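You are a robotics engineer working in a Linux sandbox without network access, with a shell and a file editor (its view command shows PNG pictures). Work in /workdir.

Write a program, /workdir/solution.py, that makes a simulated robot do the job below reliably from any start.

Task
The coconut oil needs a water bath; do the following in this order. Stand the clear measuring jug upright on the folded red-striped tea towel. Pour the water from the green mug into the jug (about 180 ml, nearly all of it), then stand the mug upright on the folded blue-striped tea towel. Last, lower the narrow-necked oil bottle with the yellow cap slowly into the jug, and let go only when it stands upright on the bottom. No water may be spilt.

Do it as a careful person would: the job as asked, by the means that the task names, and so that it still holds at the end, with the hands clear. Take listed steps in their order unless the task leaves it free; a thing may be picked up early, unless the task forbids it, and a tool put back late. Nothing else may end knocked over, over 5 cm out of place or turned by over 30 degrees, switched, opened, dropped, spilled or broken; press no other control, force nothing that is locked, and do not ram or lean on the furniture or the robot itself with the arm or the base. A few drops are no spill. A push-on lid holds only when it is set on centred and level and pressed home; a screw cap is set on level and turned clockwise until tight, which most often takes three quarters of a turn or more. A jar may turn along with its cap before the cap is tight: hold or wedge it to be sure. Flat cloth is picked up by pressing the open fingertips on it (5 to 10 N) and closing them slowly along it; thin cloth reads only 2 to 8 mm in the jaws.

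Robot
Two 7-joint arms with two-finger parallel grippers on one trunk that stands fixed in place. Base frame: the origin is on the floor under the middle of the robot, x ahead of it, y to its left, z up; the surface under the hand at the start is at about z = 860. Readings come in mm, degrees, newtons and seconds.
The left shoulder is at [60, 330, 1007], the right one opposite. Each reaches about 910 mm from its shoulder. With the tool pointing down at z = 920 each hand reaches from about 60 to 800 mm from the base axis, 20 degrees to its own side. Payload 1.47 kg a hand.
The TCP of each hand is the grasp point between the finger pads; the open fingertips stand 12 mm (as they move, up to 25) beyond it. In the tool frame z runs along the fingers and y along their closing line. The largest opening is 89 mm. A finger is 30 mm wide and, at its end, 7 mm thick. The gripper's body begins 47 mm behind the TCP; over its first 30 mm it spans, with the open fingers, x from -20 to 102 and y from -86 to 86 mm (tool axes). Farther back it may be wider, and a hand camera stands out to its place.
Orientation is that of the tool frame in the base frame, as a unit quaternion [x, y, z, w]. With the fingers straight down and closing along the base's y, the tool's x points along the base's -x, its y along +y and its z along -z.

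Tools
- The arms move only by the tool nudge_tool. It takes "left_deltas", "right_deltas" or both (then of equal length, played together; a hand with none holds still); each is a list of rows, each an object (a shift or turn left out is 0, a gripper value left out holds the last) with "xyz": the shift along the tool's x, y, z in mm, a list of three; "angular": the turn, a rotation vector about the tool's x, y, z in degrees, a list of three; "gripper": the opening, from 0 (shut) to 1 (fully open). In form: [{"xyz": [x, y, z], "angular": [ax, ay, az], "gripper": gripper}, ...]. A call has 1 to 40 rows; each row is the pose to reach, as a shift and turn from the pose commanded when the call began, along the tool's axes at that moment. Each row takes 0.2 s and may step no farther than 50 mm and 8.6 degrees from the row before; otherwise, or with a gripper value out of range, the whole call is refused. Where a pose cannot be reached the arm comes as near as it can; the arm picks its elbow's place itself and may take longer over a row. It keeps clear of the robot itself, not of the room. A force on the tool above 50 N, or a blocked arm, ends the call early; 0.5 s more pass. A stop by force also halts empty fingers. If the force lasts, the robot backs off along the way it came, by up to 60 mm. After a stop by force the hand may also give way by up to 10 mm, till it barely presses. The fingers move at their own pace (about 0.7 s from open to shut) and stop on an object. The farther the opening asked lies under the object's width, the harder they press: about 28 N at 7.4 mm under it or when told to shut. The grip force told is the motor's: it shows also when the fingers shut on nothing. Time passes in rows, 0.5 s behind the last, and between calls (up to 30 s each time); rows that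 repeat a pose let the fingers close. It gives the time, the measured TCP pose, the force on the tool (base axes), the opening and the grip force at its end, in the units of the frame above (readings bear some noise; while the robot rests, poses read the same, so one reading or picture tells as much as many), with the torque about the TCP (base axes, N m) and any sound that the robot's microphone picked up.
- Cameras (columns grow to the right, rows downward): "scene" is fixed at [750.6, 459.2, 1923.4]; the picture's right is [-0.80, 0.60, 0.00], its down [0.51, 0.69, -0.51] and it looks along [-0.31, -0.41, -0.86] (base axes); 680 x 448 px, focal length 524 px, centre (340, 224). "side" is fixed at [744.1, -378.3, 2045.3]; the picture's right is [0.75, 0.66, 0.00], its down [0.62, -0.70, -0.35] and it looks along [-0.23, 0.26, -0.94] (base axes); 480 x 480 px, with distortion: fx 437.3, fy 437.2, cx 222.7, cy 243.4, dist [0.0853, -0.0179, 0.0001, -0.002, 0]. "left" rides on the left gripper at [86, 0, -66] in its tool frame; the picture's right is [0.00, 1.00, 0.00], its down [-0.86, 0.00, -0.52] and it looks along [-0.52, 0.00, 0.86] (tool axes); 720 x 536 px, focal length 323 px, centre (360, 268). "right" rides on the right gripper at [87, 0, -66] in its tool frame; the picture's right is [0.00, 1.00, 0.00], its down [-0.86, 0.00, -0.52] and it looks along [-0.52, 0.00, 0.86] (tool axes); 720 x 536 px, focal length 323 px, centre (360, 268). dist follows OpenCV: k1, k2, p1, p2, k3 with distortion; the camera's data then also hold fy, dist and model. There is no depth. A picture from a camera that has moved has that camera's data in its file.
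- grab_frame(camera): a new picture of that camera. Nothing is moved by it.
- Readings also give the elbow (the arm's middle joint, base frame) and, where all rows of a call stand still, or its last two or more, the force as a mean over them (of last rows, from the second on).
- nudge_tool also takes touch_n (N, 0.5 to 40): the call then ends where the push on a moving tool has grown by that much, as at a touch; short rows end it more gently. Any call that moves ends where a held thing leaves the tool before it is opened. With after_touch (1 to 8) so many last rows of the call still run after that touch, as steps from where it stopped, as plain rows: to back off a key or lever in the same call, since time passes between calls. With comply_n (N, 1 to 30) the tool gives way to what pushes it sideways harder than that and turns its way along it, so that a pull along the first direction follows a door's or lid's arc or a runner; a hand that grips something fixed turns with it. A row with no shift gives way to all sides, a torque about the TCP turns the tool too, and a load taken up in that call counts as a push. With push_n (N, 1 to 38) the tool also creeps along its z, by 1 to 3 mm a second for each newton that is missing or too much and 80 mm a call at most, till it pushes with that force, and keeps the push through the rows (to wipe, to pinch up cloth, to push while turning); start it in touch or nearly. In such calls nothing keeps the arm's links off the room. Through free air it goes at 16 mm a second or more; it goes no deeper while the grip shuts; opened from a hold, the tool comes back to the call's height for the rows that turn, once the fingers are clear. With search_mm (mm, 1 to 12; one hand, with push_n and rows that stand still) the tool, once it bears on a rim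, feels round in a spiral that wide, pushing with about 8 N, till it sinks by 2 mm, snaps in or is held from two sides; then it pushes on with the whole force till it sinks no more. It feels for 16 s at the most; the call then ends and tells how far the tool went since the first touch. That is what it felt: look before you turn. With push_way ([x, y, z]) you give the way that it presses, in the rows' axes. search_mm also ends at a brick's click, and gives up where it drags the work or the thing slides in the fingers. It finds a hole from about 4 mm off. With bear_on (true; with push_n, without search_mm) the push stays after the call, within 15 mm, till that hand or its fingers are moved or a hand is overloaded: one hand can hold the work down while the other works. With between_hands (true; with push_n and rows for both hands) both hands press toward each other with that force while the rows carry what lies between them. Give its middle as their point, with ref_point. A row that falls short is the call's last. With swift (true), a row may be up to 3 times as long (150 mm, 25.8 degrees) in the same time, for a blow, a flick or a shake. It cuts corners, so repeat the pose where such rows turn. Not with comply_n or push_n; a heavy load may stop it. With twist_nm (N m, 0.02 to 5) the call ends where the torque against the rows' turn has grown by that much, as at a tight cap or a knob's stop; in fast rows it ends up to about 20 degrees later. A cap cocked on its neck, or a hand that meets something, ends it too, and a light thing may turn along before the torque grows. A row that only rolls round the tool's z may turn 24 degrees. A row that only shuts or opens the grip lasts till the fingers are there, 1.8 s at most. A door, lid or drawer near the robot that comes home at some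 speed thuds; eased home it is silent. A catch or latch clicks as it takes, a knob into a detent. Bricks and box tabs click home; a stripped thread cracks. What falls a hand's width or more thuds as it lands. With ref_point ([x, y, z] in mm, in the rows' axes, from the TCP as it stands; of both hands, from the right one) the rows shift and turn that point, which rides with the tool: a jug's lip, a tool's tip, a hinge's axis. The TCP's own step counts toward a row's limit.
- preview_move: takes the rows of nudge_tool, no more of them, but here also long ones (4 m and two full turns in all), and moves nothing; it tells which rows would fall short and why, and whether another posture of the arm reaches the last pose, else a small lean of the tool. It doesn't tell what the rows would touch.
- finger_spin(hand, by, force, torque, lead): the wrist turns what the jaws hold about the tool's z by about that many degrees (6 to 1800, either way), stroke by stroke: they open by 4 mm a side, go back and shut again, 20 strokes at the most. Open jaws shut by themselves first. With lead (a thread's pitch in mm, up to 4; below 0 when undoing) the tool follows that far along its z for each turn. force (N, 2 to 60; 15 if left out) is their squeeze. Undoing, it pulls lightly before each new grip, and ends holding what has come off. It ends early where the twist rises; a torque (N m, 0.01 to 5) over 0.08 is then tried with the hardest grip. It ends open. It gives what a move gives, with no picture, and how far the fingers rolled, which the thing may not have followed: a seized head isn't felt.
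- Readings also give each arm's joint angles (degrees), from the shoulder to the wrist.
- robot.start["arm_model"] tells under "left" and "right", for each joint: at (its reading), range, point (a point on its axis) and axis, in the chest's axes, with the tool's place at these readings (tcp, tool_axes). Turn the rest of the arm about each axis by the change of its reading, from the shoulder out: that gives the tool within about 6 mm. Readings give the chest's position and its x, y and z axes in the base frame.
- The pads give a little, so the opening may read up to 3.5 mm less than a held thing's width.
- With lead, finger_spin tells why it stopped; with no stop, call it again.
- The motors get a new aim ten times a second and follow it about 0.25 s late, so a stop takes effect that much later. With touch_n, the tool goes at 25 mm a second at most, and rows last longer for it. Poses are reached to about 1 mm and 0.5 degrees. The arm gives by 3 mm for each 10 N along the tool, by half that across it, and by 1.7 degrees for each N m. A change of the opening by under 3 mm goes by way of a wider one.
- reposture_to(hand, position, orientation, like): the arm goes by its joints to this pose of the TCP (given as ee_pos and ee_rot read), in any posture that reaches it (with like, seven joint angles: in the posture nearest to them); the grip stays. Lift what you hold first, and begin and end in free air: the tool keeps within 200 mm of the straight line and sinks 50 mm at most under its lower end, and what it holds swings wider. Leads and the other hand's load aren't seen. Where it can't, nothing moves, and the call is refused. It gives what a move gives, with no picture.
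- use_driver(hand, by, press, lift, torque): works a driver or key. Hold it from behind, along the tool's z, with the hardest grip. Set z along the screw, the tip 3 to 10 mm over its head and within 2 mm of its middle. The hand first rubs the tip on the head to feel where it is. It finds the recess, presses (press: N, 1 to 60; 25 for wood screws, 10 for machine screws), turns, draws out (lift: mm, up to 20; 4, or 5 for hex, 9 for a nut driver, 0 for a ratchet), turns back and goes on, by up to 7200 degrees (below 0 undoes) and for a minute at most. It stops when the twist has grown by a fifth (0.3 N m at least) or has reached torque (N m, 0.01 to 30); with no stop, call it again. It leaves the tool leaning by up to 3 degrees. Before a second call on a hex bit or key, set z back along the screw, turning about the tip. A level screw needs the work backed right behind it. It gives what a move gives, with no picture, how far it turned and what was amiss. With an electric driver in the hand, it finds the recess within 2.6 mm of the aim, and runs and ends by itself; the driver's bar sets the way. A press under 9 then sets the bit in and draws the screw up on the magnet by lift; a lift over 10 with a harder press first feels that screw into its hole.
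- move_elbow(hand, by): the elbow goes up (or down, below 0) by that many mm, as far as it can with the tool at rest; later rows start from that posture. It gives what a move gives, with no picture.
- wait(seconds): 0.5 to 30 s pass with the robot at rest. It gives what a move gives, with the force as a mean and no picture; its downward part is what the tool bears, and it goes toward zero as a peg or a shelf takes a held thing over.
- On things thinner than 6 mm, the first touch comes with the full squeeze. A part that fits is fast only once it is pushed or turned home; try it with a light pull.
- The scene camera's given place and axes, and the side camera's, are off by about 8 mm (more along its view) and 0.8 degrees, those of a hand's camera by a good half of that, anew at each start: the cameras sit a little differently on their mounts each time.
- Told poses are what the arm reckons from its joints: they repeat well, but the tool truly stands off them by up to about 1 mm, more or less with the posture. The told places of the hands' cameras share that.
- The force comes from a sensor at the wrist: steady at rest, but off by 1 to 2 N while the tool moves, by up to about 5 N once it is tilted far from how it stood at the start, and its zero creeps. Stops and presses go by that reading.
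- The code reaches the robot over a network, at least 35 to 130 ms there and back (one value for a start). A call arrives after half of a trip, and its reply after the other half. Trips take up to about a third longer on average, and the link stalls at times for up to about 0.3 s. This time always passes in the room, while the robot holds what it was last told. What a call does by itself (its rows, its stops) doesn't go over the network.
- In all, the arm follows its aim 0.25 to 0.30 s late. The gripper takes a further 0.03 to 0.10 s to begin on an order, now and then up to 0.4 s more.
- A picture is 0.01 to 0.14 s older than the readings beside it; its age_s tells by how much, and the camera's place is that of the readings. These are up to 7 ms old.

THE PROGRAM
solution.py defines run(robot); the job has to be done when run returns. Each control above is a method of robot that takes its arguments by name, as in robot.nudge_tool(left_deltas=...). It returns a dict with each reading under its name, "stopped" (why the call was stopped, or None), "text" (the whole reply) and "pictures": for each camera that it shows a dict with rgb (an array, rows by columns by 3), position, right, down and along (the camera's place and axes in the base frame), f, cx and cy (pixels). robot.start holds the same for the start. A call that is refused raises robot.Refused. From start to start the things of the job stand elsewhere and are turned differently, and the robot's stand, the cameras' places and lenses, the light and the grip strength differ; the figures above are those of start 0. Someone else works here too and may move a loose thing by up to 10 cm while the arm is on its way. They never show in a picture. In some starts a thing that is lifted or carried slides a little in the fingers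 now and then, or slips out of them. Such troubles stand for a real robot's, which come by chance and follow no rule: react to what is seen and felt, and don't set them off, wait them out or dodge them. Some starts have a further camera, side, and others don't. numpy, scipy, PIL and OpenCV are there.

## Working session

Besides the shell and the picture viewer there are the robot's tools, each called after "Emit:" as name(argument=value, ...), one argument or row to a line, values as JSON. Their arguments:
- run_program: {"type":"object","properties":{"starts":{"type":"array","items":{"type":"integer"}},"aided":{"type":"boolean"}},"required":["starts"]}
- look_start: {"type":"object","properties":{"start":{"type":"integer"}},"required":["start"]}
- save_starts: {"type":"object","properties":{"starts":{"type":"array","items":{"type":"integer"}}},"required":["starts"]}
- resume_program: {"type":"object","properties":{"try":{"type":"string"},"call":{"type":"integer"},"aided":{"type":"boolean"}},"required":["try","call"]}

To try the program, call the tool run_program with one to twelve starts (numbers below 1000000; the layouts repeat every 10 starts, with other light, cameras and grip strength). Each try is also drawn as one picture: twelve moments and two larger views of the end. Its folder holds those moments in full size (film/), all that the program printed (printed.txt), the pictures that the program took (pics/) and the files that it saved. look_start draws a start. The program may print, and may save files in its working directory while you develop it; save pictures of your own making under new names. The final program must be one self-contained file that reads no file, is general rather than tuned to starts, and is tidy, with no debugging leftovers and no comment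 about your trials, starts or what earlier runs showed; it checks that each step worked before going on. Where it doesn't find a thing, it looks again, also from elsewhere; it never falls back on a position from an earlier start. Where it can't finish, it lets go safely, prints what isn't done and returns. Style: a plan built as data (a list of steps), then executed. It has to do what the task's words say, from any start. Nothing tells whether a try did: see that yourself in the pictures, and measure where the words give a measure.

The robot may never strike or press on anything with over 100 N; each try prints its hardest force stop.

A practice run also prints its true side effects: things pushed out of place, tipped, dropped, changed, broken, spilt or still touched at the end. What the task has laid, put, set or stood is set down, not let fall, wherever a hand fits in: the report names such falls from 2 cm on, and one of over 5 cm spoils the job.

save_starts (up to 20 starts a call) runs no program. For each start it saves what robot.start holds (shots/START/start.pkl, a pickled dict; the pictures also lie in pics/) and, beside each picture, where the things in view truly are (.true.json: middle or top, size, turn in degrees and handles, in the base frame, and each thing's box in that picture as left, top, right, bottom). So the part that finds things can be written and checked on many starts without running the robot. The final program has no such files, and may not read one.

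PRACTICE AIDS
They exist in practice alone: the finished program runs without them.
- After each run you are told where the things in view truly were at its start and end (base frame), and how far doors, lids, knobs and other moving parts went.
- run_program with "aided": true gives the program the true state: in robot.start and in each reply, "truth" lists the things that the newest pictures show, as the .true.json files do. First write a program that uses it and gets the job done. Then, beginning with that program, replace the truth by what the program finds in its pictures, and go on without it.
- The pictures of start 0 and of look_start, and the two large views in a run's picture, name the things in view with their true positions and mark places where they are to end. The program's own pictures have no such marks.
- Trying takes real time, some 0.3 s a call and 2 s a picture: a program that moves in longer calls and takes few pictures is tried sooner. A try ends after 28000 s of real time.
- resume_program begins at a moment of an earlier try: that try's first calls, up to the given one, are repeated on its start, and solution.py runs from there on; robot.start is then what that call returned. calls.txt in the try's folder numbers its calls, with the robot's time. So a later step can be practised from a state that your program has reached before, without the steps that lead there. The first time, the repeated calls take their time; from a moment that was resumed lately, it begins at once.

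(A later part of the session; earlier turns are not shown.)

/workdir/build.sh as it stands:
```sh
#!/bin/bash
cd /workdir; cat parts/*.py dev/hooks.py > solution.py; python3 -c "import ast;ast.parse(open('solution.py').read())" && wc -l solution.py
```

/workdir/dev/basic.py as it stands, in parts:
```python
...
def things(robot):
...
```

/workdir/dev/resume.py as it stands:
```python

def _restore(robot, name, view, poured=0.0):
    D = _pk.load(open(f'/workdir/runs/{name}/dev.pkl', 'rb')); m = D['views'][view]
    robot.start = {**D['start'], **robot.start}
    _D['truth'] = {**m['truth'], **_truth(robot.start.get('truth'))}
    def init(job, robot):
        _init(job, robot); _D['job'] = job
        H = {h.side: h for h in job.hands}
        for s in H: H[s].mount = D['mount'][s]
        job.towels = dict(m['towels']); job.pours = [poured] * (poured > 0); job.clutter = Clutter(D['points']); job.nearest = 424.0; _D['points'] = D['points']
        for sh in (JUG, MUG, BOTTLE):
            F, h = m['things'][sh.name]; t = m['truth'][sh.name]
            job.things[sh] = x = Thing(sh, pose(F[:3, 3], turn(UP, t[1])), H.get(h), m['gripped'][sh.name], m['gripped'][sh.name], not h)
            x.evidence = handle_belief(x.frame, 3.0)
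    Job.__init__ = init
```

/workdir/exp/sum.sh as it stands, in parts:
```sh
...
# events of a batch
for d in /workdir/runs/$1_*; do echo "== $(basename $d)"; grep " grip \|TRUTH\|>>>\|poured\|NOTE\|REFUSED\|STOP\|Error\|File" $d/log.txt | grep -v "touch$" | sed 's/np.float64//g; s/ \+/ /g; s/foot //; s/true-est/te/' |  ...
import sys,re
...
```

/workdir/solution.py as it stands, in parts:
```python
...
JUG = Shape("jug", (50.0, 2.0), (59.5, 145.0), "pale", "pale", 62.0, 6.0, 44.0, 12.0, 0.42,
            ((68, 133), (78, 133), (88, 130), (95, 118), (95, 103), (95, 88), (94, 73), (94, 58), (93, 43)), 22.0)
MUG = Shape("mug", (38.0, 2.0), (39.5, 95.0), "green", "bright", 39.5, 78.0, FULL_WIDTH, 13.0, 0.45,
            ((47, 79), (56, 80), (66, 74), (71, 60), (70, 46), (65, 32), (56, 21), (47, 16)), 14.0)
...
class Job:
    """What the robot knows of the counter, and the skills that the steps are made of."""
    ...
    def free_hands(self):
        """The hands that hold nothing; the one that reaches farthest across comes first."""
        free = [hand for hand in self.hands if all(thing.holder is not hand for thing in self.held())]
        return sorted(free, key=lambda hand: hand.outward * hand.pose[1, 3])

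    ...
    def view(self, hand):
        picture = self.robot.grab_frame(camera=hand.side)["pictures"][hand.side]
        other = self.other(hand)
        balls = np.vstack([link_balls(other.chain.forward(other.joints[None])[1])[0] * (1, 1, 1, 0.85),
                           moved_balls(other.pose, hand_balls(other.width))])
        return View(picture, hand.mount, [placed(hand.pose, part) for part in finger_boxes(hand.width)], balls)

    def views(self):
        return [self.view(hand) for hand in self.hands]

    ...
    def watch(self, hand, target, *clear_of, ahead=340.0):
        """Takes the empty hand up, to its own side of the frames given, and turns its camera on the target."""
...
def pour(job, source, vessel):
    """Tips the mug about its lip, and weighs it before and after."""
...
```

```bash
cd /workdir; grep -n "closed\|grip mug\|carry " runs/021_start39/log.txt | sed 's/np.float64//g; s/ \+/ /g' | cut -c1-150 | head -6; sed -n 112,120p runs/021_start39/calls.txt | cut -c1-150
```

```text
29:[116s #71 v20] closed 6.10 20.8 [-0.2 0.1 0.2] [ 0. -0. 0.] 
36:[119s #75 v23] carry 0.28 (0, 0) 907.74 
66:[180s #114 v33] closed 77.20 20.9 [0.1 0.4 0.5] [-0. -0. 0.] 
68:[182s #116 v34] grip mug foot [ 484. -408. 905.] tilt 1 | true-est [ 1.6 -1.2 0. ] tilt 0 0.86 ((0.9766153466004165), (0.6970496167498293)) 
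76:[182s #118 v36] carry 5.19 ((180.0), 140, 26.0) 907.00 
78:[187s #120 v37] grip mug foot [ 486. -289. 1054.] tilt 1 | true-est [ 1.2 -1.4 -0.8] tilt 1 0.93 ((0.17423206212216805), (0.11435676500761296)) 
112 174.6 s nudge_tool
113 178.0 s nudge_tool
114 179.6 s nudge_tool
115 182.0 s nudge_tool
116 182.1 s grab_frame
117 182.2 s grab_frame
118 182.3 s grab_frame
119 186.8 s nudge_tool
120 186.9 s grab_frame
```

```bash
cd /workdir; cat > dev/pourtest.py <<'E'

_hooked = run
def _test(robot):
    job = Job(robot); mug = job.things[MUG]
    pour(job, MUG, JUG)
    job.views()
    for hand in job.free_hands(): job.watch(hand, job.things[JUG].frame, mug.now, ahead=300.0); job.view(hand)
def run(robot):
    global _run
    _restore(robot, RUN, VIEW); _run = _test
    _hooked(robot)
RUN, VIEW = '021_start39', 33
E
cat parts/*.py dev/hooks.py dev/resume.py dev/pourtest.py > solution.py
```

```text
(no output)
```

Emit:
resume_program(
  try="021_start39",
  call=116,
  aided=true,
)

```text
start 39: the program ran to its end; ended at 221 s after 26 calls; force stops 0; side effects: mug green is still touched; picture: runs/022_start39/film.png
truly, at the start (base frame, mm): measuring jug middle [421.0, 171.0, 932.0], turned 99.0 degrees; folded tea towel middle [446.0, -94.0, 868.0], turned -156.0 degrees; mug middle [503.0, -416.0, 907.0], turned -22.0 degrees; folded tea towel middle [500.0, 401.0, 868.0], turned -136.0 degrees; oil bottle middle [602.0, 40.0, 960.0], turned 21.0 degrees; jug top [423.0, 157.0, 864.0], turned 99.0 degrees; oil bottle cap middle [602.0, 40.0, 1055.0], turned 21.0 degrees
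truly, at the end (base frame, mm): measuring jug middle [441.0, -80.0, 949.0], turned 104.0 degrees; folded tea towel middle [446.0, -95.0, 868.0], turned -156.0 degrees; mug middle [505.0, -250.0, 954.0], turned -40.0 degrees; folded tea towel middle [500.0, 401.0, 868.0], turned -136.0 degrees; oil bottle middle [602.0, 40.0, 960.0], turned 21.0 degrees; jug top [445.0, -94.0, 881.0], turned 104.0 degrees; small dip bowl middle [625.0, -86.0, 879.0], turned -84.0 degrees; tea cup middle [737.0, -162.0, 1068.0], turned -176.0 degrees; juice glass middle [758.0, -262.0, 977.0], turned -86.0 degrees; tea cup middle [748.0, -149.0, 968.0], turned -176.0 degrees; glass mug middle [762.0, -378.0, 985.0], turned -98.0 degrees; oil bottle cap middle [602.0, 40.0, 1055.0], turned 21.0 degrees; glass mug middle [808.0, -302.0, 985.0], turned -174.0 degrees; tumbler middle [775.0, -475.0, 986.0], turned -86.0 degrees; tea cup middle [850.0, -152.0, 1071.0], turned -176.0 degrees; tea cup middle [860.0, -148.0, 969.0], turned -176.0 degrees
real 497 cpu 4 MB 193
```

```bash
cd /workdir; export OMP_NUM_THREADS=1; grep -v "spot\|scores\|handle\|towel" runs/022_start39/log.txt | sed 's/np.float64//g; s/ \+/ /g' | cut -c1-170; ls runs/022_start39/pics runs/022_start39/film; cat mont.py
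```

```text
[0s #2 v2] carry 21.36 ((240.0), 200, 38.0) 907.00 
[188s #3 v2] carried False 77.20 mug foot [ 490. -237. 1052.] tilt 0 | true-est [ 0.9 -1. -0.6] tilt 0 J [ -7. 16. 8. 73. 22. 117. 46.] 
[188s #4 v3] grip mug foot [ 490. -237. 1052.] tilt 0 | true-est [ 0.8 -0.9 -0.5] tilt 0 0.93 ((0.2387636324373664), (0.09034555042346551)) 
[191s #5 v3] carried False 77.20 mug foot [ 497. -76. 1053.] tilt 0 | true-est [ 1. -1.6 -0.6] tilt 0 J [ 6. 22. 14. 67. 26. 109. 64.] 
[191s #8 v6] grip mug foot [ 497. -76. 1053.] tilt 0 | true-est [ 0.8 -1.4 -0.7] tilt 0 0.93 ((0.5274122533615666), (0.016578789437584944)) 
[193s #9 v6] carried False 77.20 mug foot [ 498. -75. 1049.] tilt 0 | true-est [ 0.6 -1.5 -0.6] tilt 0 J [ 6. 22. 14. 68. 26. 108. 64.] 
[198s #11 v6] carried False 77.20 mug foot [ 535. -62. 1062.] tilt 30 | true-est [ 1.2 -1.4 -0.3] tilt 30 J [ 4. -2. 13. 100. 32. 76. 42.] 
[198s #12 v7] grip mug foot [ 534. -61. 1062.] tilt 29 | true-est [ 1.4 -1.6 -0.1] tilt 30 0.93 ((0.7860011711533398), (1.2756568440126212)) 
[200s #14 v8] carried False 77.20 mug foot [ 537. -61. 1063.] tilt 30 | true-est [ 1.1 -1.2 -0.4] tilt 30 J [ 4. -3. 13. 102. 31. 74. 43.] 
[203s #15 v8] carried False 77.20 mug foot [ 533. -64. 1128.] tilt 108 | true-est [ 0.3 -0.6 0.4] tilt 108 J [ 9. -31. 12. 154. 137. 46. -84.] 
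[204s #17 v9] grip mug foot [ 533. -61. 1126.] tilt 108 | true-est [ 0.1 -1.8 -0.2] tilt 108 0.92 ((0.6813739150152005), (2.7981499608558176)) 
[212s #19 v9] carried False 77.20 mug foot [ 495. -74. 1075.] tilt 3 | true-est [ 1.1 -1.6 -0.2] tilt 1 J [ 3. 24. 18. 61. 25. 112. 67.] 
[215s #20 v9] poured [(184.50560652395512)] 107.61 
[215s #21 v10] grip mug foot [ 497. -74. 1074.] tilt 2 | true-est [ 0.8 -0.8 -0.2] tilt 2 0.93 ((0.14848710761489767), (1.499584318551752)) 
[219s #22 v10] carried False 77.20 mug foot [ 490. -237. 907.] tilt 0 | true-est [ 0.2 -1.2 -0.3] tilt 1 J [-8. 14. 10. 99. 19. 93. 39.] 
>>> real 497 cpu 4 MB 193
runs/022_start39/film:
00_0s.png
01_20s.png
02_33s.png
03_54s.png
04_70s.png
05_89s.png
06_101s.png
07_123s.png
08_139s.png
09_165s.png
10_188s.png
11_221s.png

runs/022_start39/pics:
141_right.json
141_right.png
142_left.json
142_left.png
143_right.json
143_right.png
146_right.json
146_right.png
148_left.json
148_left.png
149_right.json
149_right.png
150_right.json
150_right.png
155_right.json
155_right.png
156_left.json
156_left.png
160_right.json
160_right.png
165_right.json
165_right.png
167_left.json
167_left.png
168_right.json
168_right.png
170_left.json
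170_left.png
import sys, cv2, numpy as np
def mont(files, cols, out, w=None, labels=None):
    ims=[cv2.imread(f) if isinstance(f,str) else f for f in files]
    if w: ims=[cv2.resize(i,(w,int(i.shape[0]*w/i.shape[1])),interpolation=cv2.INTER_AREA if w<i.shape[1] else cv2.INTER_CUBIC) for i in ims]
    H=max(i.shape[0] for i in ims); W=max(i.shape[1] for i in ims)
    rows=(len(ims)+cols-1)//cols
    o=np.zeros((rows*H,cols*W,3),np.uint8)
    for k,i in enumerate(ims):
        r,c=divmod(k,cols); o[r*H:r*H+i.shape[0],c*W:c*W+i.shape[1]]=i
        l=labels[k] if labels else (files[k][-34:] if isinstance(files[k],str) else '')
        cv2.putText(o,l,(c*W+4,r*H+14),0,0.45,(0,255,255),1)
    cv2.imwrite(out,o)
if __name__=='__main__':
    mont(sys.argv[4:],int(sys.argv[2]),sys.argv[1],int(sys.argv[3]) or None)
```

View /workdir/runs/022_start39/film.png

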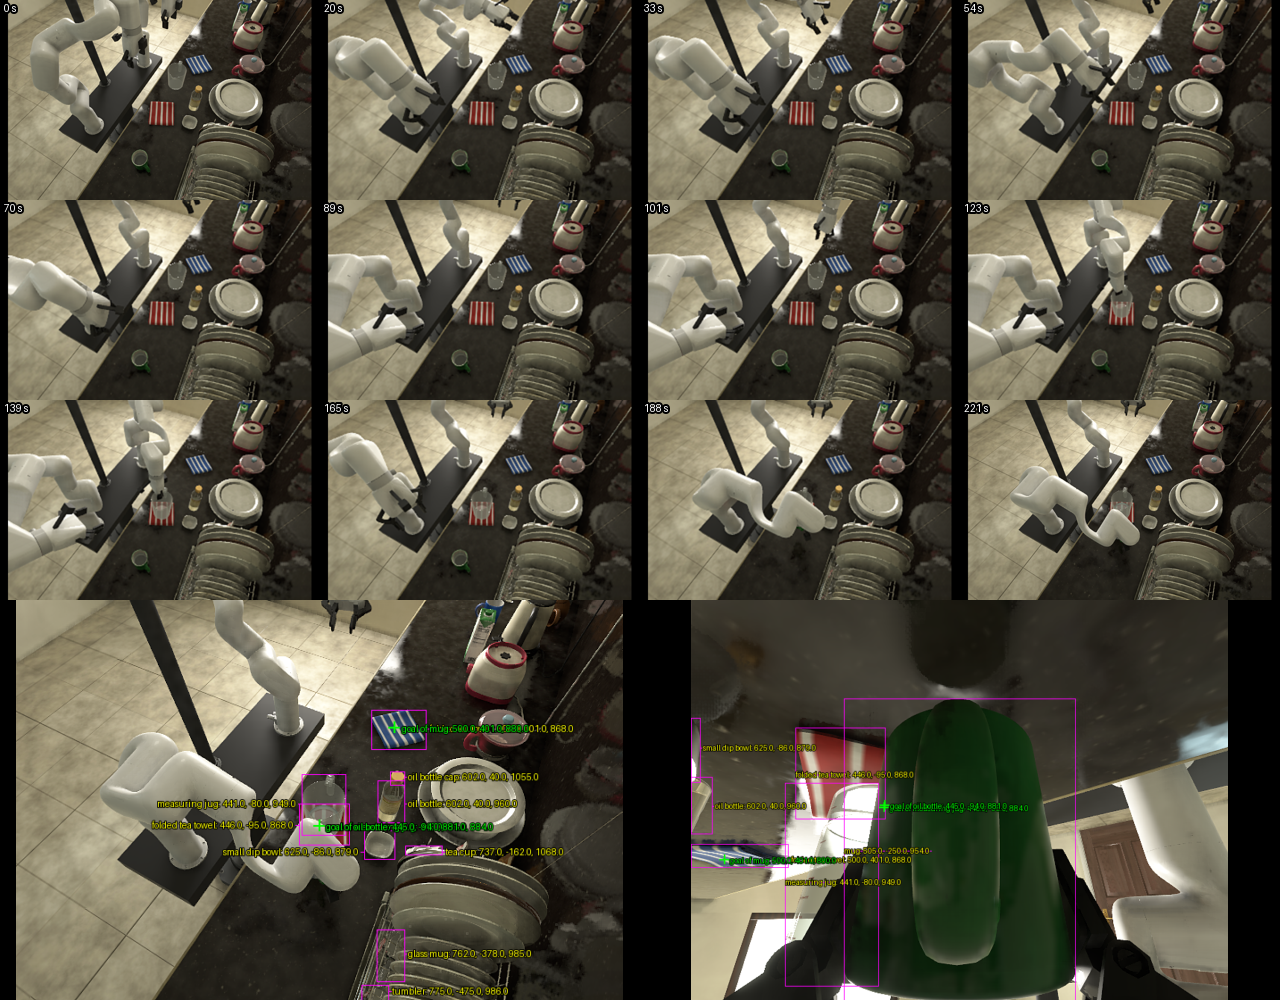

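```bash
cd /workdir; P=runs/022_start39/pics; python3 mont.py viz/a.png 2 0 $P/156_left.png $P/160_right.png $P/167_left.png $P/170_left.png
```

```text
(no output)
```

View /workdir/viz/a.png

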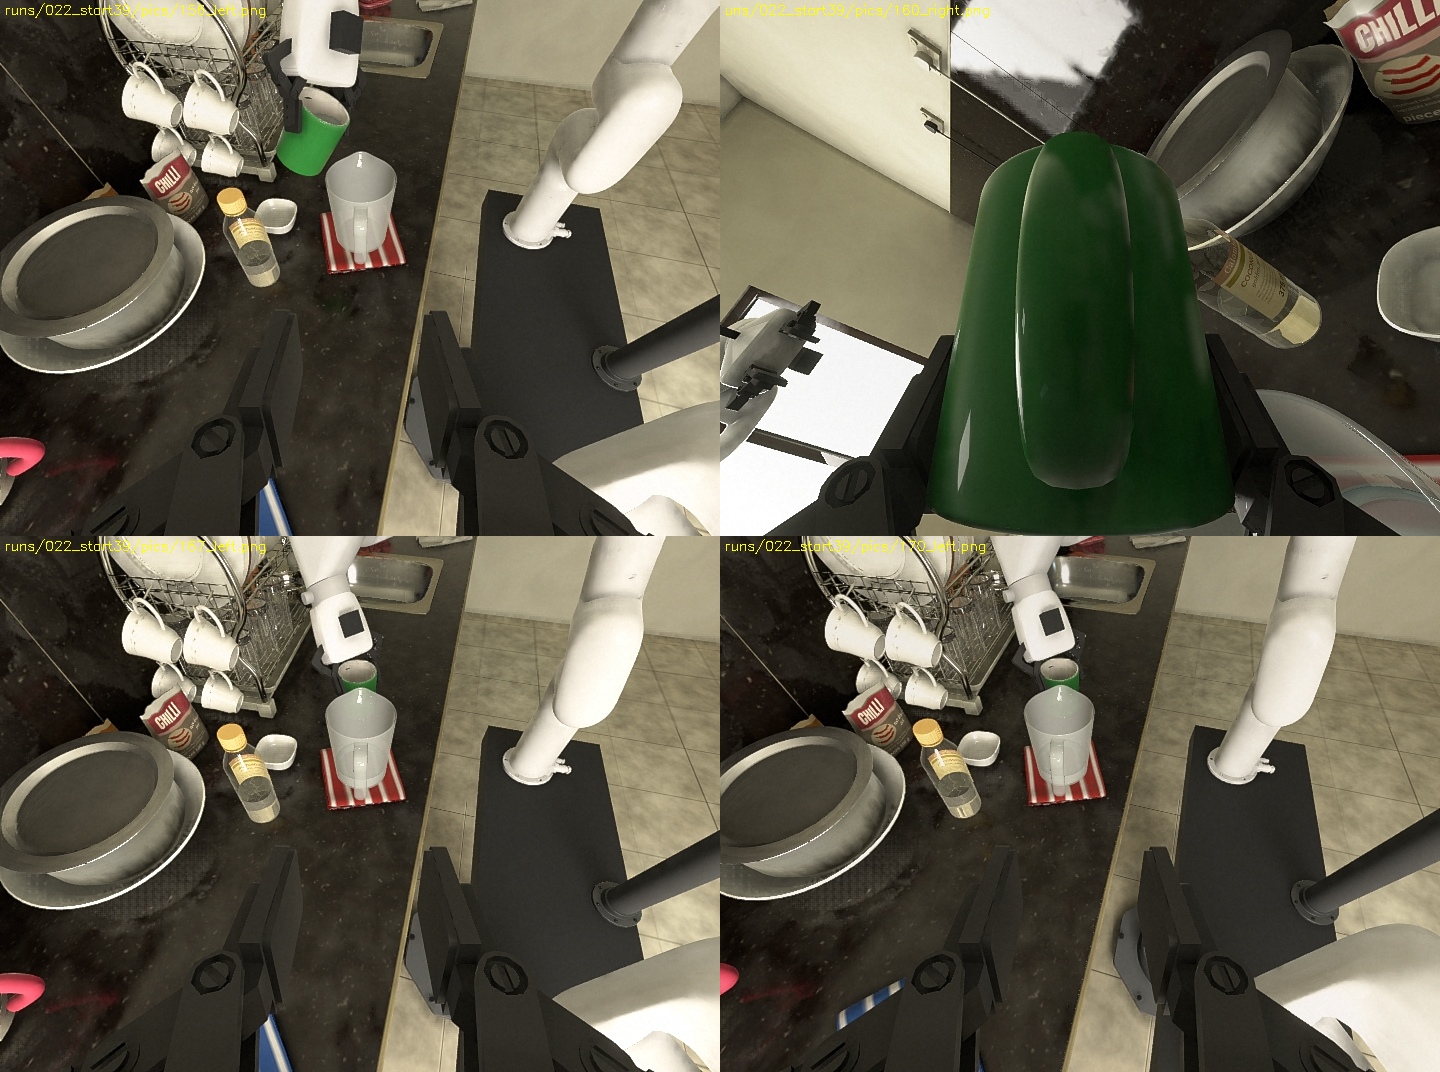

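```bash
cd /workdir; ./build.sh
```

```text
1583 solution.py
```

Emit:
run_program(
  starts=[28,36,83,39,31,32,34,37,30,35],
  aided=true,
)

```text
start 28: the program ran to its end; ended at 421 s after 273 calls; force stops 0; side effects: none; picture: runs/023_start28/film.png
truly, at the start (base frame, mm): measuring jug middle [369.0, 124.0, 932.0], turned 104.0 degrees; folded tea towel middle [370.0, -127.0, 868.0], turned 33.0 degrees; mug middle [361.0, -503.0, 907.0], turned -144.0 degrees; folded tea towel middle [419.0, 373.0, 868.0], turned 128.0 degrees; oil bottle middle [730.0, -97.0, 960.0], turned -86.0 degrees; jug top [373.0, 110.0, 864.0], turned 104.0 degrees; oil bottle cap middle [730.0, -97.0, 1055.0], turned -86.0 degrees; tea cup middle [737.0, -212.0, 1068.0], turned -176.0 degrees
truly, at the end (base frame, mm): measuring jug middle [366.0, -115.0, 949.0], turned 103.0 degrees; folded tea towel middle [371.0, -128.0, 868.0], turned 33.0 degrees; mug middle [405.0, 379.0, 924.0], turned 166.0 degrees; folded tea towel middle [419.0, 373.0, 868.0], turned 128.0 degrees; oil bottle middle [367.0, -128.0, 981.0], turned -86.0 degrees; jug top [369.0, -129.0, 881.0], turned 103.0 degrees; oil bottle cap middle [367.0, -128.0, 1076.0], turned -86.0 degrees
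truly, parts that move: grinder speed dial turns from 0 (shut) to 120 (open) degrees: 0 at the start, 0 to 0 on the way, 0 at the end
stand the jug on the red towel: the jug has been moved
All is done.
real 1531 cpu 33 MB 385

start 36: the program ran to its end; ended at 405 s after 238 calls; force stops 0; side effects: none; picture: runs/023_start36/film.png
truly, at the start (base frame, mm): measuring jug middle [483.0, 80.0, 932.0], turned 160.0 degrees; folded tea towel middle [429.0, -170.0, 868.0], turned 23.0 degrees; mug middle [388.0, -476.0, 907.0], turned 55.0 degrees; folded tea towel middle [499.0, 366.0, 868.0], turned -92.0 degrees; oil bottle middle [730.0, -97.0, 960.0], turned -86.0 degrees; jug top [497.0, 75.0, 864.0], turned 160.0 degrees; oil bottle cap middle [730.0, -97.0, 1055.0], turned -86.0 degrees; tea cup middle [737.0, -212.0, 1068.0], turned -176.0 degrees
truly, at the end (base frame, mm): measuring jug middle [416.0, -164.0, 949.0], turned 159.0 degrees; folded tea towel middle [430.0, -171.0, 868.0], turned 23.0 degrees; mug middle [388.0, -476.0, 907.0], turned 56.0 degrees; folded tea towel middle [499.0, 366.0, 868.0], turned -92.0 degrees; oil bottle middle [730.0, -97.0, 960.0], turned -86.0 degrees; jug top [429.0, -169.0, 881.0], turned 159.0 degrees; glass mug middle [762.0, -428.0, 985.0], turned -98.0 degrees; tumbler middle [775.0, -525.0, 986.0], turned -86.0 degrees
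pour the mug's water into the jug: the fingers met something on their way to the mug
pour the mug's water into the jug: the fingers met something on their way to the mug
pour the mug's water into the jug: the fingers met something on their way to the mug
pour the mug's water into the jug: the fingers met something on their way to the mug
pour the mug's water into the jug: the fingers met something on their way to the mug
pour the mug's water into the jug: the fingers met something on their way to the mug
pour the mug's water into the jug: the fingers met something on their way to the mug
pour the mug's water into the jug: the fingers met something on their way to the mug
Not done: pour the mug's water into the jug; stand the mug on the blue towel; lower the bottle into the jug; take the hands clear and look it all over
real 1250 cpu 54 MB 390

start 83: the program ran to its end; ended at 451 s after 272 calls; force stops 0; side effects: none; picture: runs/023_start83/film.png
truly, at the start (base frame, mm): measuring jug middle [456.0, 135.0, 932.0], turned 166.0 degrees; folded tea towel middle [445.0, -191.0, 868.0], turned -20.0 degrees; mug middle [399.0, -518.0, 907.0], turned -115.0 degrees; folded tea towel middle [493.0, 360.0, 868.0], turned -13.0 degrees; oil bottle middle [730.0, -97.0, 960.0], turned -86.0 degrees; jug top [470.0, 132.0, 864.0], turned 166.0 degrees
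truly, at the end (base frame, mm): measuring jug middle [433.0, -184.0, 949.0], turned 167.0 degrees; folded tea towel middle [445.0, -191.0, 868.0], turned -20.0 degrees; mug middle [515.0, 368.0, 924.0], turned 5.0 degrees; folded tea towel middle [493.0, 360.0, 868.0], turned -13.0 degrees; oil bottle middle [452.0, -192.0, 981.0], turned -86.0 degrees; jug top [447.0, -188.0, 881.0], turned 167.0 degrees; oil bottle cap middle [452.0, -192.0, 1076.0], turned -86.0 degrees
truly, parts that move: beater turns from 0 (shut) to 360 (open) degrees: -0 at the start, -0 to -0 on the way, -0 at the end; grinder speed dial turns from 0 (shut) to 120 (open) degrees: 0 at the start, 0 to 0 on the way, 0 at the end
stand the mug on the blue towel: the mug has been moved
All is done.
real 1640 cpu 33 MB 380

start 39: the program ran to its end; ended at 464 s after 302 calls; force stops 0; side effects: spilled 6 ml or g; something was spilt; picture: runs/023_start39/film.png
truly, at the start (base frame, mm): measuring jug middle [421.0, 171.0, 932.0], turned 99.0 degrees; folded tea towel middle [446.0, -94.0, 868.0], turned -156.0 degrees; mug middle [503.0, -416.0, 907.0], turned -22.0 degrees; folded tea towel middle [500.0, 401.0, 868.0], turned -136.0 degrees; oil bottle middle [602.0, 40.0, 960.0], turned 21.0 degrees; jug top [423.0, 157.0, 864.0], turned 99.0 degrees; oil bottle cap middle [602.0, 40.0, 1055.0], turned 21.0 degrees
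truly, at the end (base frame, mm): measuring jug middle [443.0, -79.0, 949.0], turned 99.0 degrees; folded tea towel middle [447.0, -94.0, 868.0], turned -156.0 degrees; mug middle [516.0, 390.0, 924.0], turned -40.0 degrees; folded tea towel middle [500.0, 401.0, 868.0], turned -136.0 degrees; oil bottle middle [445.0, -96.0, 981.0], turned 21.0 degrees; jug top [445.0, -93.0, 881.0], turned 99.0 degrees; oil bottle cap middle [445.0, -96.0, 1076.0], turned 21.0 degrees
truly, parts that move: beater turns from 0 (shut) to 360 (open) degrees: -0 at the start, -0 to -0 on the way, -0 at the end; grinder speed dial turns from 0 (shut) to 120 (open) degrees: 0 at the start, 0 to 0 on the way, 0 at the end
pour the mug's water into the jug: the mug slipped out of the fingers
stand the mug on the blue towel: the mug has been moved
All is done.
real 1684 cpu 37 MB 390

start 31: the program ran to its end; ended at 389 s after 248 calls; force stops 0; side effects: none; picture: runs/023_start31/film.png
truly, at the start (base frame, mm): measuring jug middle [591.0, 88.0, 932.0], turned -91.0 degrees; folded tea towel middle [460.0, -182.0, 868.0], turned 94.0 degrees; mug middle [408.0, -505.0, 907.0], turned 140.0 degrees; folded tea towel middle [549.0, 308.0, 868.0], turned 151.0 degrees; oil bottle middle [659.0, -60.0, 960.0], turned -13.0 degrees; jug top [591.0, 103.0, 864.0], turned -91.0 degrees; oil bottle cap middle [659.0, -60.0, 1055.0], turned -13.0 degrees
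truly, at the end (base frame, mm): measuring jug middle [457.0, -195.0, 949.0], turned -94.0 degrees; folded tea towel middle [461.0, -183.0, 868.0], turned 94.0 degrees; mug middle [528.0, 307.0, 924.0], turned -174.0 degrees; folded tea towel middle [550.0, 308.0, 868.0], turned 151.0 degrees; oil bottle middle [460.0, -179.0, 981.0], turned -13.0 degrees; jug top [458.0, -180.0, 881.0], turned -94.0 degrees; oil bottle cap middle [460.0, -179.0, 1076.0], turned -13.0 degrees
truly, parts that move: beater turns from 0 (shut) to 360 (open) degrees: -0 at the start, -0 to -0 on the way, -0 at the end
All is done.
real 1419 cpu 29 MB 386

start 32: the program ran to its end; ended at 401 s after 252 calls; force stops 0; side effects: none; picture: runs/023_start32/film.png
truly, at the start (base frame, mm): measuring jug middle [429.0, 136.0, 932.0], turned 88.0 degrees; folded tea towel middle [425.0, -177.0, 868.0], turned 179.0 degrees; mug middle [439.0, -470.0, 907.0], turned 109.0 degrees; folded tea towel middle [498.0, 428.0, 868.0], turned -39.0 degrees; oil bottle middle [730.0, -97.0, 960.0], turned -86.0 degrees; jug top [428.0, 121.0, 864.0], turned 88.0 degrees
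truly, at the end (base frame, mm): measuring jug middle [423.0, -163.0, 949.0], turned 88.0 degrees; folded tea towel middle [426.0, -178.0, 868.0], turned 179.0 degrees; mug middle [518.0, 420.0, 924.0], turned -25.0 degrees; folded tea towel middle [497.0, 428.0, 868.0], turned -39.0 degrees; oil bottle middle [425.0, -176.0, 981.0], turned -86.0 degrees; jug top [422.0, -177.0, 881.0], turned 88.0 degrees; oil bottle cap middle [425.0, -176.0, 1076.0], turned -86.0 degrees
truly, parts that move: beater turns from 0 (shut) to 360 (open) degrees: -0 at the start, -0 to -0 on the way, -0 at the end; grinder speed dial turns from 0 (shut) to 120 (open) degrees: 0 at the start, 0 to 0 on the way, 0 at the end; drive coupler turns from 0 (shut) to 360 (open) degrees: 0 at the start, 0 to 0 on the way, 0 at the end
All is done.
real 1367 cpu 31 MB 384

start 34: the program ran to its end; ended at 517 s after 332 calls; force stops 0; side effects: tea towel blue was pushed out of place; picture: runs/023_start34/film.png
truly, at the start (base frame, mm): measuring jug middle [455.0, 134.0, 932.0], turned -166.0 degrees; folded tea towel middle [381.0, -67.0, 868.0], turned 77.0 degrees; mug middle [369.0, -459.0, 907.0], turned -133.0 degrees; folded tea towel middle [480.0, 357.0, 868.0], turned 144.0 degrees; oil bottle middle [564.0, -25.0, 960.0], turned -40.0 degrees; jug top [469.0, 138.0, 864.0], turned -166.0 degrees; oil bottle cap middle [564.0, -25.0, 1055.0], turned -40.0 degrees; tea cup middle [737.0, -212.0, 1068.0], turned -176.0 degrees; small dip bowl middle [625.0, -136.0, 879.0], turned -84.0 degrees
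truly, at the end (base frame, mm): measuring jug middle [368.0, -71.0, 949.0], turned -164.0 degrees; folded tea towel middle [381.0, -67.0, 868.0], turned 77.0 degrees; mug middle [469.0, 294.0, 907.0], turned -136.0 degrees; folded tea towel middle [493.0, 431.0, 868.0], turned 160.0 degrees; oil bottle middle [564.0, -25.0, 960.0], turned -40.0 degrees; jug top [382.0, -67.0, 881.0], turned -164.0 degrees; oil bottle cap middle [564.0, -25.0, 1055.0], turned -40.0 degrees
truly, parts that move: beater turns from 0 (shut) to 360 (open) degrees: -0 at the start, -0 to -0 on the way, -0 at the end; drive coupler turns from 0 (shut) to 360 (open) degrees: 0 at the start, 0 to 0 on the way, 0 at the end
stand the jug on the red towel: the jug has been moved
stand the mug on the blue towel: the mug slipped out of the fingers
look for what is missing: the mug is not seen standing
look for what is missing: the mug is not seen standing
look for what is missing: the mug is not seen standing
look for what is missing: the mug is not seen standing
look for what is missing: the mug is not seen standing
look for what is missing: the mug is not seen standing
look for what is missing: the mug is not seen standing
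look for what is missing: the mug is not seen standing
Not done: look for what is missing; stand the jug on the red towel; pour the mug's water into the jug; stand the mug on the blue towel; lower the bottle into the jug; take the hands clear and look it all over
real 1595 cpu 36 MB 382

start 37: the program ran to its end; ended at 402 s after 259 calls; force stops 0; side effects: none; picture: runs/023_start37/film.png
truly, at the start (base frame, mm): measuring jug middle [430.0, 103.0, 932.0], turned 127.0 degrees; folded tea towel middle [398.0, -182.0, 868.0], turned 45.0 degrees; mug middle [505.0, -500.0, 907.0], turned -104.0 degrees; folded tea towel middle [426.0, 333.0, 868.0], turned 175.0 degrees; oil bottle middle [730.0, -147.0, 960.0], turned -86.0 degrees; jug top [439.0, 91.0, 864.0], turned 127.0 degrees
truly, at the end (base frame, mm): measuring jug middle [391.0, -170.0, 949.0], turned 127.0 degrees; folded tea towel middle [398.0, -183.0, 868.0], turned 45.0 degrees; mug middle [444.0, 333.0, 924.0], turned -20.0 degrees; folded tea towel middle [427.0, 333.0, 868.0], turned 175.0 degrees; oil bottle middle [403.0, -182.0, 981.0], turned -86.0 degrees; jug top [400.0, -182.0, 881.0], turned 127.0 degrees; oil bottle cap middle [403.0, -182.0, 1076.0], turned -86.0 degrees
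truly, parts that move: beater turns from 0 (shut) to 360 (open) degrees: -0 at the start, -0 to -0 on the way, -0 at the end; grinder speed dial turns from 0 (shut) to 120 (open) degrees: 0 at the start, 0 to 0 on the way, 0 at the end
All is done.
real 1450 cpu 31 MB 391

start 30: the program ran to its end; ended at 570 s after 358 calls; force stops 0; side effects: none; picture: runs/023_start30/film.png
truly, at the start (base frame, mm): measuring jug middle [462.0, 93.0, 932.0], turned 162.0 degrees; folded tea towel middle [390.0, -186.0, 868.0], turned -29.0 degrees; mug middle [536.0, -550.0, 907.0], turned -74.0 degrees; folded tea towel middle [513.0, 342.0, 868.0], turned 121.0 degrees; oil bottle middle [730.0, -147.0, 960.0], turned -86.0 degrees; jug top [476.0, 89.0, 864.0], turned 162.0 degrees; oil bottle cap middle [730.0, -147.0, 1055.0], turned -86.0 degrees; tea cup middle [737.0, -262.0, 1068.0], turned -176.0 degrees
truly, at the end (base frame, mm): measuring jug middle [379.0, -182.0, 949.0], turned 162.0 degrees; folded tea towel middle [390.0, -186.0, 868.0], turned -29.0 degrees; mug middle [535.0, 337.0, 924.0], turned -20.0 degrees; folded tea towel middle [512.0, 342.0, 868.0], turned 121.0 degrees; oil bottle middle [391.0, -186.0, 981.0], turned -86.0 degrees; jug top [393.0, -186.0, 881.0], turned 162.0 degrees; oil bottle cap middle [391.0, -186.0, 1076.0], turned -86.0 degrees
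truly, parts that move: beater turns from 0 (shut) to 360 (open) degrees: -0 at the start, -0 to -0 on the way, -0 at the end; grinder speed dial turns from 0 (shut) to 120 (open) degrees: 0 at the start, 0 to 0 on the way, 0 at the end; drive coupler turns from 0 (shut) to 360 (open) degrees: 0 at the start, 0 to 0 on the way, 0 at the end
stand the jug on the red towel: the jug has been moved
pour the mug's water into the jug: the mug slipped out of the fingers
pour the mug's water into the jug: the mug slid in the fingers
All is done.
real 1854 cpu 43 MB 385

start 35: the program ran to its end; ended at 398 s after 252 calls; force stops 0; side effects: none; picture: runs/023_start35/film.png
truly, at the start (base frame, mm): measuring jug middle [385.0, 155.0, 932.0], turned 119.0 degrees; folded tea towel middle [433.0, -137.0, 868.0], turned 93.0 degrees; mug middle [533.0, -583.0, 907.0], turned -47.0 degrees; folded tea towel middle [439.0, 421.0, 868.0], turned 95.0 degrees; oil bottle middle [730.0, -97.0, 960.0], turned -86.0 degrees; jug top [392.0, 142.0, 864.0], turned 119.0 degrees
truly, at the end (base frame, mm): measuring jug middle [423.0, -122.0, 949.0], turned 123.0 degrees; folded tea towel middle [432.0, -139.0, 868.0], turned 93.0 degrees; mug middle [425.0, 415.0, 924.0], turned -151.0 degrees; folded tea towel middle [440.0, 420.0, 868.0], turned 95.0 degrees; oil bottle middle [430.0, -134.0, 981.0], turned -86.0 degrees; jug top [431.0, -134.0, 881.0], turned 123.0 degrees; oil bottle cap middle [430.0, -134.0, 1076.0], turned -86.0 degrees
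truly, parts that move: grinder speed dial turns from 0 (shut) to 120 (open) degrees: 0 at the start, 0 to 0 on the way, 0 at the end; beater turns from 0 (shut) to 360 (open) degrees: -0 at the start, -0 to -0 on the way, -0 at the end; drive coupler turns from 0 (shut) to 360 (open) degrees: 0 at the start, 0 to 0 on the way, 0 at the end
All is done.
real 1368 cpu 29 MB 386
```

```bash
cd /workdir; F='s/np.float64//g; s/ \+/ /g; s/true-est/te/'; echo 36; grep -n -v "scores\|towel\|spot jug\|spot bottle" runs/023_start36/log.txt | sed "$F" | cut -c1-170 | sed -n '/STEP pour/,$p' | head -24; echo 39;  grep -n -v "scores\|towel\|spot jug\|spot bottle" runs/023_start39/log.txt | sed "$F" | cut -c1-170 | sed -n '/STEP pour/,/poured/p' | head -60
```

```text
36
50:[143s #89 v29] STEP pour the mug's water into the jug 
51:[165s #100 v31] spot mug [ 379. -493.4 860. ] yaw 0 0.65 ERR [ 1.9 -1.8 0. ]
53:[165s #100 v31] handle mug [ 379. -493.4 860. ] yaw 56 ERR [ 1.9 -1.8 0. ] yaw 0
55:[165s #100 v31] spot mug [ 379.1 -493.4 860. ] yaw 0 0.65 ERR [ 2. -1.8 0. ]
59:[165s #100 v31] grasp right mug 10 20.91 [ 379. -493.4 932.6] az -125 pitch 55 ((120.0), 120, 38.0) 
60:[181s #108 v32] spot mug [ 373.8 -482.4 860. ] yaw 0 0.48 ERR [-3.3 9.2 0. ]
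62:[181s #108 v32] handle mug [ 373.8 -482.4 860. ] yaw 56 ERR [-3.3 9.2 0. ] yaw 0
63:[186s #111 v33] spot mug [ 372.8 -482. 860. ] yaw 0 0.52 ERR [-4.4 9.6 0. ]
65:[186s #111 v33] handle mug [ 372.8 -482. 860. ] yaw 56 ERR [-4.4 9.6 0. ] yaw 0
66: STOP #113 stopped in row 5 (right hand): touch
67:>>> pour the mug's water into the jug: the fingers met something on their way to the mug
68:[195s #116 v33] STEP pour the mug's water into the jug 
69:[201s #121 v35] spot mug [ 378. -489.7 860. ] yaw 0 0.70 ERR [0.9 1.9 0. ]
71:[201s #121 v35] handle mug [ 378. -489.7 860. ] yaw 56 ERR [0.9 1.9 0. ] yaw 0
73:[201s #121 v35] spot mug [ 377.9 -489.8 860. ] yaw 0 0.71 ERR [0.8 1.8 0. ]
77:[201s #121 v35] grasp right mug 10 20.91 [ 378. -489.7 932.6] az -125 pitch 55 ((120.0), 120, 38.0) 
78:[211s #126 v36] spot mug [ 373.8 -482.3 860. ] yaw 0 0.50 ERR [-3.4 9.3 0. ]
80:[211s #126 v36] handle mug [ 373.8 -482.3 860. ] yaw 56 ERR [-3.4 9.3 0. ] yaw 0
81:[216s #129 v37] spot mug [ 373.7 -481.4 860. ] yaw 0 0.51 ERR [-3.4 10.2 0. ]
83:[216s #129 v37] handle mug [ 373.7 -481.4 860. ] yaw 57 ERR [-3.4 10.2 0. ] yaw 2
84: STOP #131 stopped in row 5 (right hand): touch
85:>>> pour the mug's water into the jug: the fingers met something on their way to the mug
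86:[225s #134 v37] STEP pour the mug's water into the jug 
87:[231s #139 v39] spot mug [ 378.3 -489.5 860. ] yaw 0 0.70 ERR [1.2 2.1 0. ]
39
50:[139s #93 v29] STEP pour the mug's water into the jug 
51:[156s #104 v31] spot mug [ 485.4 -407.3 860. ] yaw 0 0.70 ERR [0. 1.6 0. ]
53:[156s #104 v31] handle mug [ 485.4 -407.3 860. ] yaw -21 ERR [0. 1.6 0. ] yaw 1
55:[156s #104 v31] spot mug [ 485.4 -407.3 860. ] yaw 0 0.70 ERR [0. 1.6 0. ]
59:[156s #104 v31] grasp right mug 10 21.68 [ 485.4 -407.3 932.6] az 159 pitch 55 ((240.0), 200, 38.0) 
60:[164s #107 v32] spot mug [ 486.5 -408. 860. ] yaw 0 0.63 ERR [1.1 0.9 0. ]
62:[164s #107 v32] handle mug [ 486.5 -408. 860. ] yaw -21 ERR [1.1 0.9 0. ] yaw 1
63:[166s #109 v33] spot mug [ 484.3 -407. 860. ] yaw 0 0.56 ERR [-1.1 1.9 0. ]
65:[166s #109 v33] handle mug [ 484.3 -407. 860. ] yaw -21 ERR [-1.1 1.9 0. ] yaw 1
66:[173s #112 v33] closed 77.20 21.0 [-0.8 -0.3 0.2] [ 0. -0.1 0. ] 
67:[175s #113 v33] carried False 77.20 mug foot [ 485. -406. 907.] tilt 0 | te [ 1. -1.5 0.2] tilt 0 J [-16. 22. 4. 86. 4. 106. 9.] 
68:[175s #114 v34] grip mug foot [ 486. -407. 908.] tilt 2 | te [ 0.3 -1.2 -0.7] tilt 0 0.87 ((0.35937784772878295), (1.4822457069242094)) 
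75:[175s #116 v36] handle jug [445.2 -94.8 877. ] yaw 99 ERR [-0.2 -1. 0. ] yaw 0
76:[175s #116 v36] carry 21.15 ((240.0), 200, 38.0) 907.66 
77: STOP #117 stopped in row 9 (right hand): the held thing left the tool; the commanded pose is now the measured one
78:[180s #118 v36] carried True 0.00 mug foot [ 489. -285. 908.] tilt 0 | te [-10.1 -81.5 -48.3] tilt 0 J [ -9. 18. 6. 93. 16. 101. 30.] 
79:>>> pour the mug's water into the jug: the mug slipped out of the fingers
80:[186s #121 v36] STEP look for what is missing 
81:[206s #134 v40] spot mug [ 478.2 -370.5 860. ] yaw 0 0.69 ERR [1.5 1.3 0. ]
82:[206s #134 v40] spot mug [ 470.6 -301.4 860. ] yaw 0 0.11 ERR [-6.1 70.4 0. ]
84:[206s #134 v40] handle mug [ 478.2 -370.5 860. ] yaw -17 ERR [1.5 1.3 0. ] yaw -0
85:[206s #134 v40] STEP pour the mug's water into the jug 
86:[213s #140 v42] spot mug [ 477.6 -370.5 860. ] yaw 0 0.73 ERR [0.9 1.3 0. ]
88:[213s #140 v42] handle mug [ 477.6 -370.5 860. ] yaw -17 ERR [0.9 1.3 0. ] yaw -0
90:[213s #140 v42] spot mug [ 477.6 -370.4 860. ] yaw 0 0.73 ERR [0.9 1.4 0. ]
94:[213s #140 v42] grasp right mug 10 21.60 [ 477.6 -370.5 932.6] az 163 pitch 55 ((240.0), 200, 38.0) 
95:[223s #145 v43] spot mug [ 478.1 -369.3 860. ] yaw 0 0.67 ERR [1.4 2.5 0. ]
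97:[223s #145 v43] handle mug [ 478.1 -369.3 860. ] yaw -17 ERR [1.4 2.5 0. ] yaw -0
98:[226s #147 v44] spot mug [ 477.3 -369.7 860. ] yaw 0 0.55 ERR [0.6 2.1 0. ]
100:[226s #147 v44] handle mug [ 477.3 -369.7 860. ] yaw -17 ERR [0.6 2.1 0. ] yaw -0
101:[231s #149 v44] closed 77.20 20.7 [-0.2 0.1 0.1] [-0. -0. 0.] 
102:[234s #150 v44] carried False 77.20 mug foot [ 478. -369. 906.] tilt 0 | te [ 0.2 -0.4 -1. ] tilt 0 J [ -8. 20. -0. 90. 5. 105. 8.] 
103:[234s #151 v45] grip mug foot [ 477. -369. 906.] tilt 0 | te [ 1. -0.6 -0.1] tilt 0 0.88 ((1.0503461801938452), (0.2622988388854362)) 
110:[234s #153 v47] handle jug [445. -94.5 877. ] yaw 99 ERR [-0.4 -0.7 0. ] yaw 0
111:[234s #153 v47] carry 21.32 ((240.0), 200, 38.0) 907.00 
112:[239s #154 v47] carried False 77.20 mug foot [ 486. -235. 1052.] tilt 0 | te [-1.5 1.2 -4.8] tilt 4 J [ -3. 15. 2. 74. 23. 117. 45.] 
113:[239s #155 v48] grip mug foot [ 481. -231. 1050.] tilt 4 | te [ 0.9 -0.8 -0.6] tilt 4 0.92 ((4.049447301530022), (4.494523734546174)) 
114:[242s #156 v48] carried False 77.20 mug foot [ 497. -76. 1053.] tilt 0 | te [ 1.4 -0.7 -0.9] tilt 1 J [ 10. 20. 9. 67. 24. 108. 64.] 
117:[242s #158 v50] handle jug [444.2 -92.1 877. ] yaw 99 ERR [-1.2 1.7 0. ] yaw 0
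118:[242s #159 v51] grip mug foot [ 498. -77. 1053.] tilt 2 | te [ 1.4 -0.8 -0.7] tilt 1 0.93 ((5.16476958652877), (2.7887095096066994)) 
119:[244s #160 v51] carried False 77.20 mug foot [ 495. -74. 1049.] tilt 0 | te [ 1.2 -1.4 -0.6] tilt 1 J [ 10. 21. 9. 67. 25. 108. 64.] 
120:[249s #162 v51] carried False 77.20 mug foot [ 535. -59. 1062.] tilt 30 | te [ 0.5 1.3 -2.9] tilt 28 J [ 9. -4. 9. 102. 30. 74. 44.] 
121:[249s #163 v52] grip mug foot [ 530. -55. 1061.] tilt 27 | te [ 1.2 -0.4 -1. ] tilt 28 0.94 ((4.5976331889928135), (8.888620662598946)) 
124:[249s #164 v53] handle jug [444.9 -93.7 877. ] yaw 99 ERR [-0.5 0.1 0. ] yaw 0
125:[252s #165 v53] carried False 77.20 mug foot [ 537. -60. 1063.] tilt 30 | te [ 1.2 -0.2 -0.8] tilt 31 J [ 10. -7. 10. 105. 26. 68. 47.] 
126:[254s #166 v53] carried False 77.20 mug foot [ 533. -62. 1127.] tilt 108 | te [ 3. 4.8 -1.6] tilt 106 J [ 16. -32. 8. 156. 152. 44. -97.] 
127:[256s #168 v54] grip mug foot [ 529. -52. 1121.] tilt 104 | te [ 2.6 -0.2 0.5] tilt 105 0.93 ((4.130430833378385), (16.790395011578156)) 
128:[264s #170 v54] carried False 77.20 mug foot [ 482. -62. 1078.] tilt 13 | te [ 0.6 -0.7 -2.3] tilt 10 J [ -8. 26. 37. 61. 15. 110. 72.] 
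129:[267s #171 v54] poured [(181.44750254841998)] 103.87 
```

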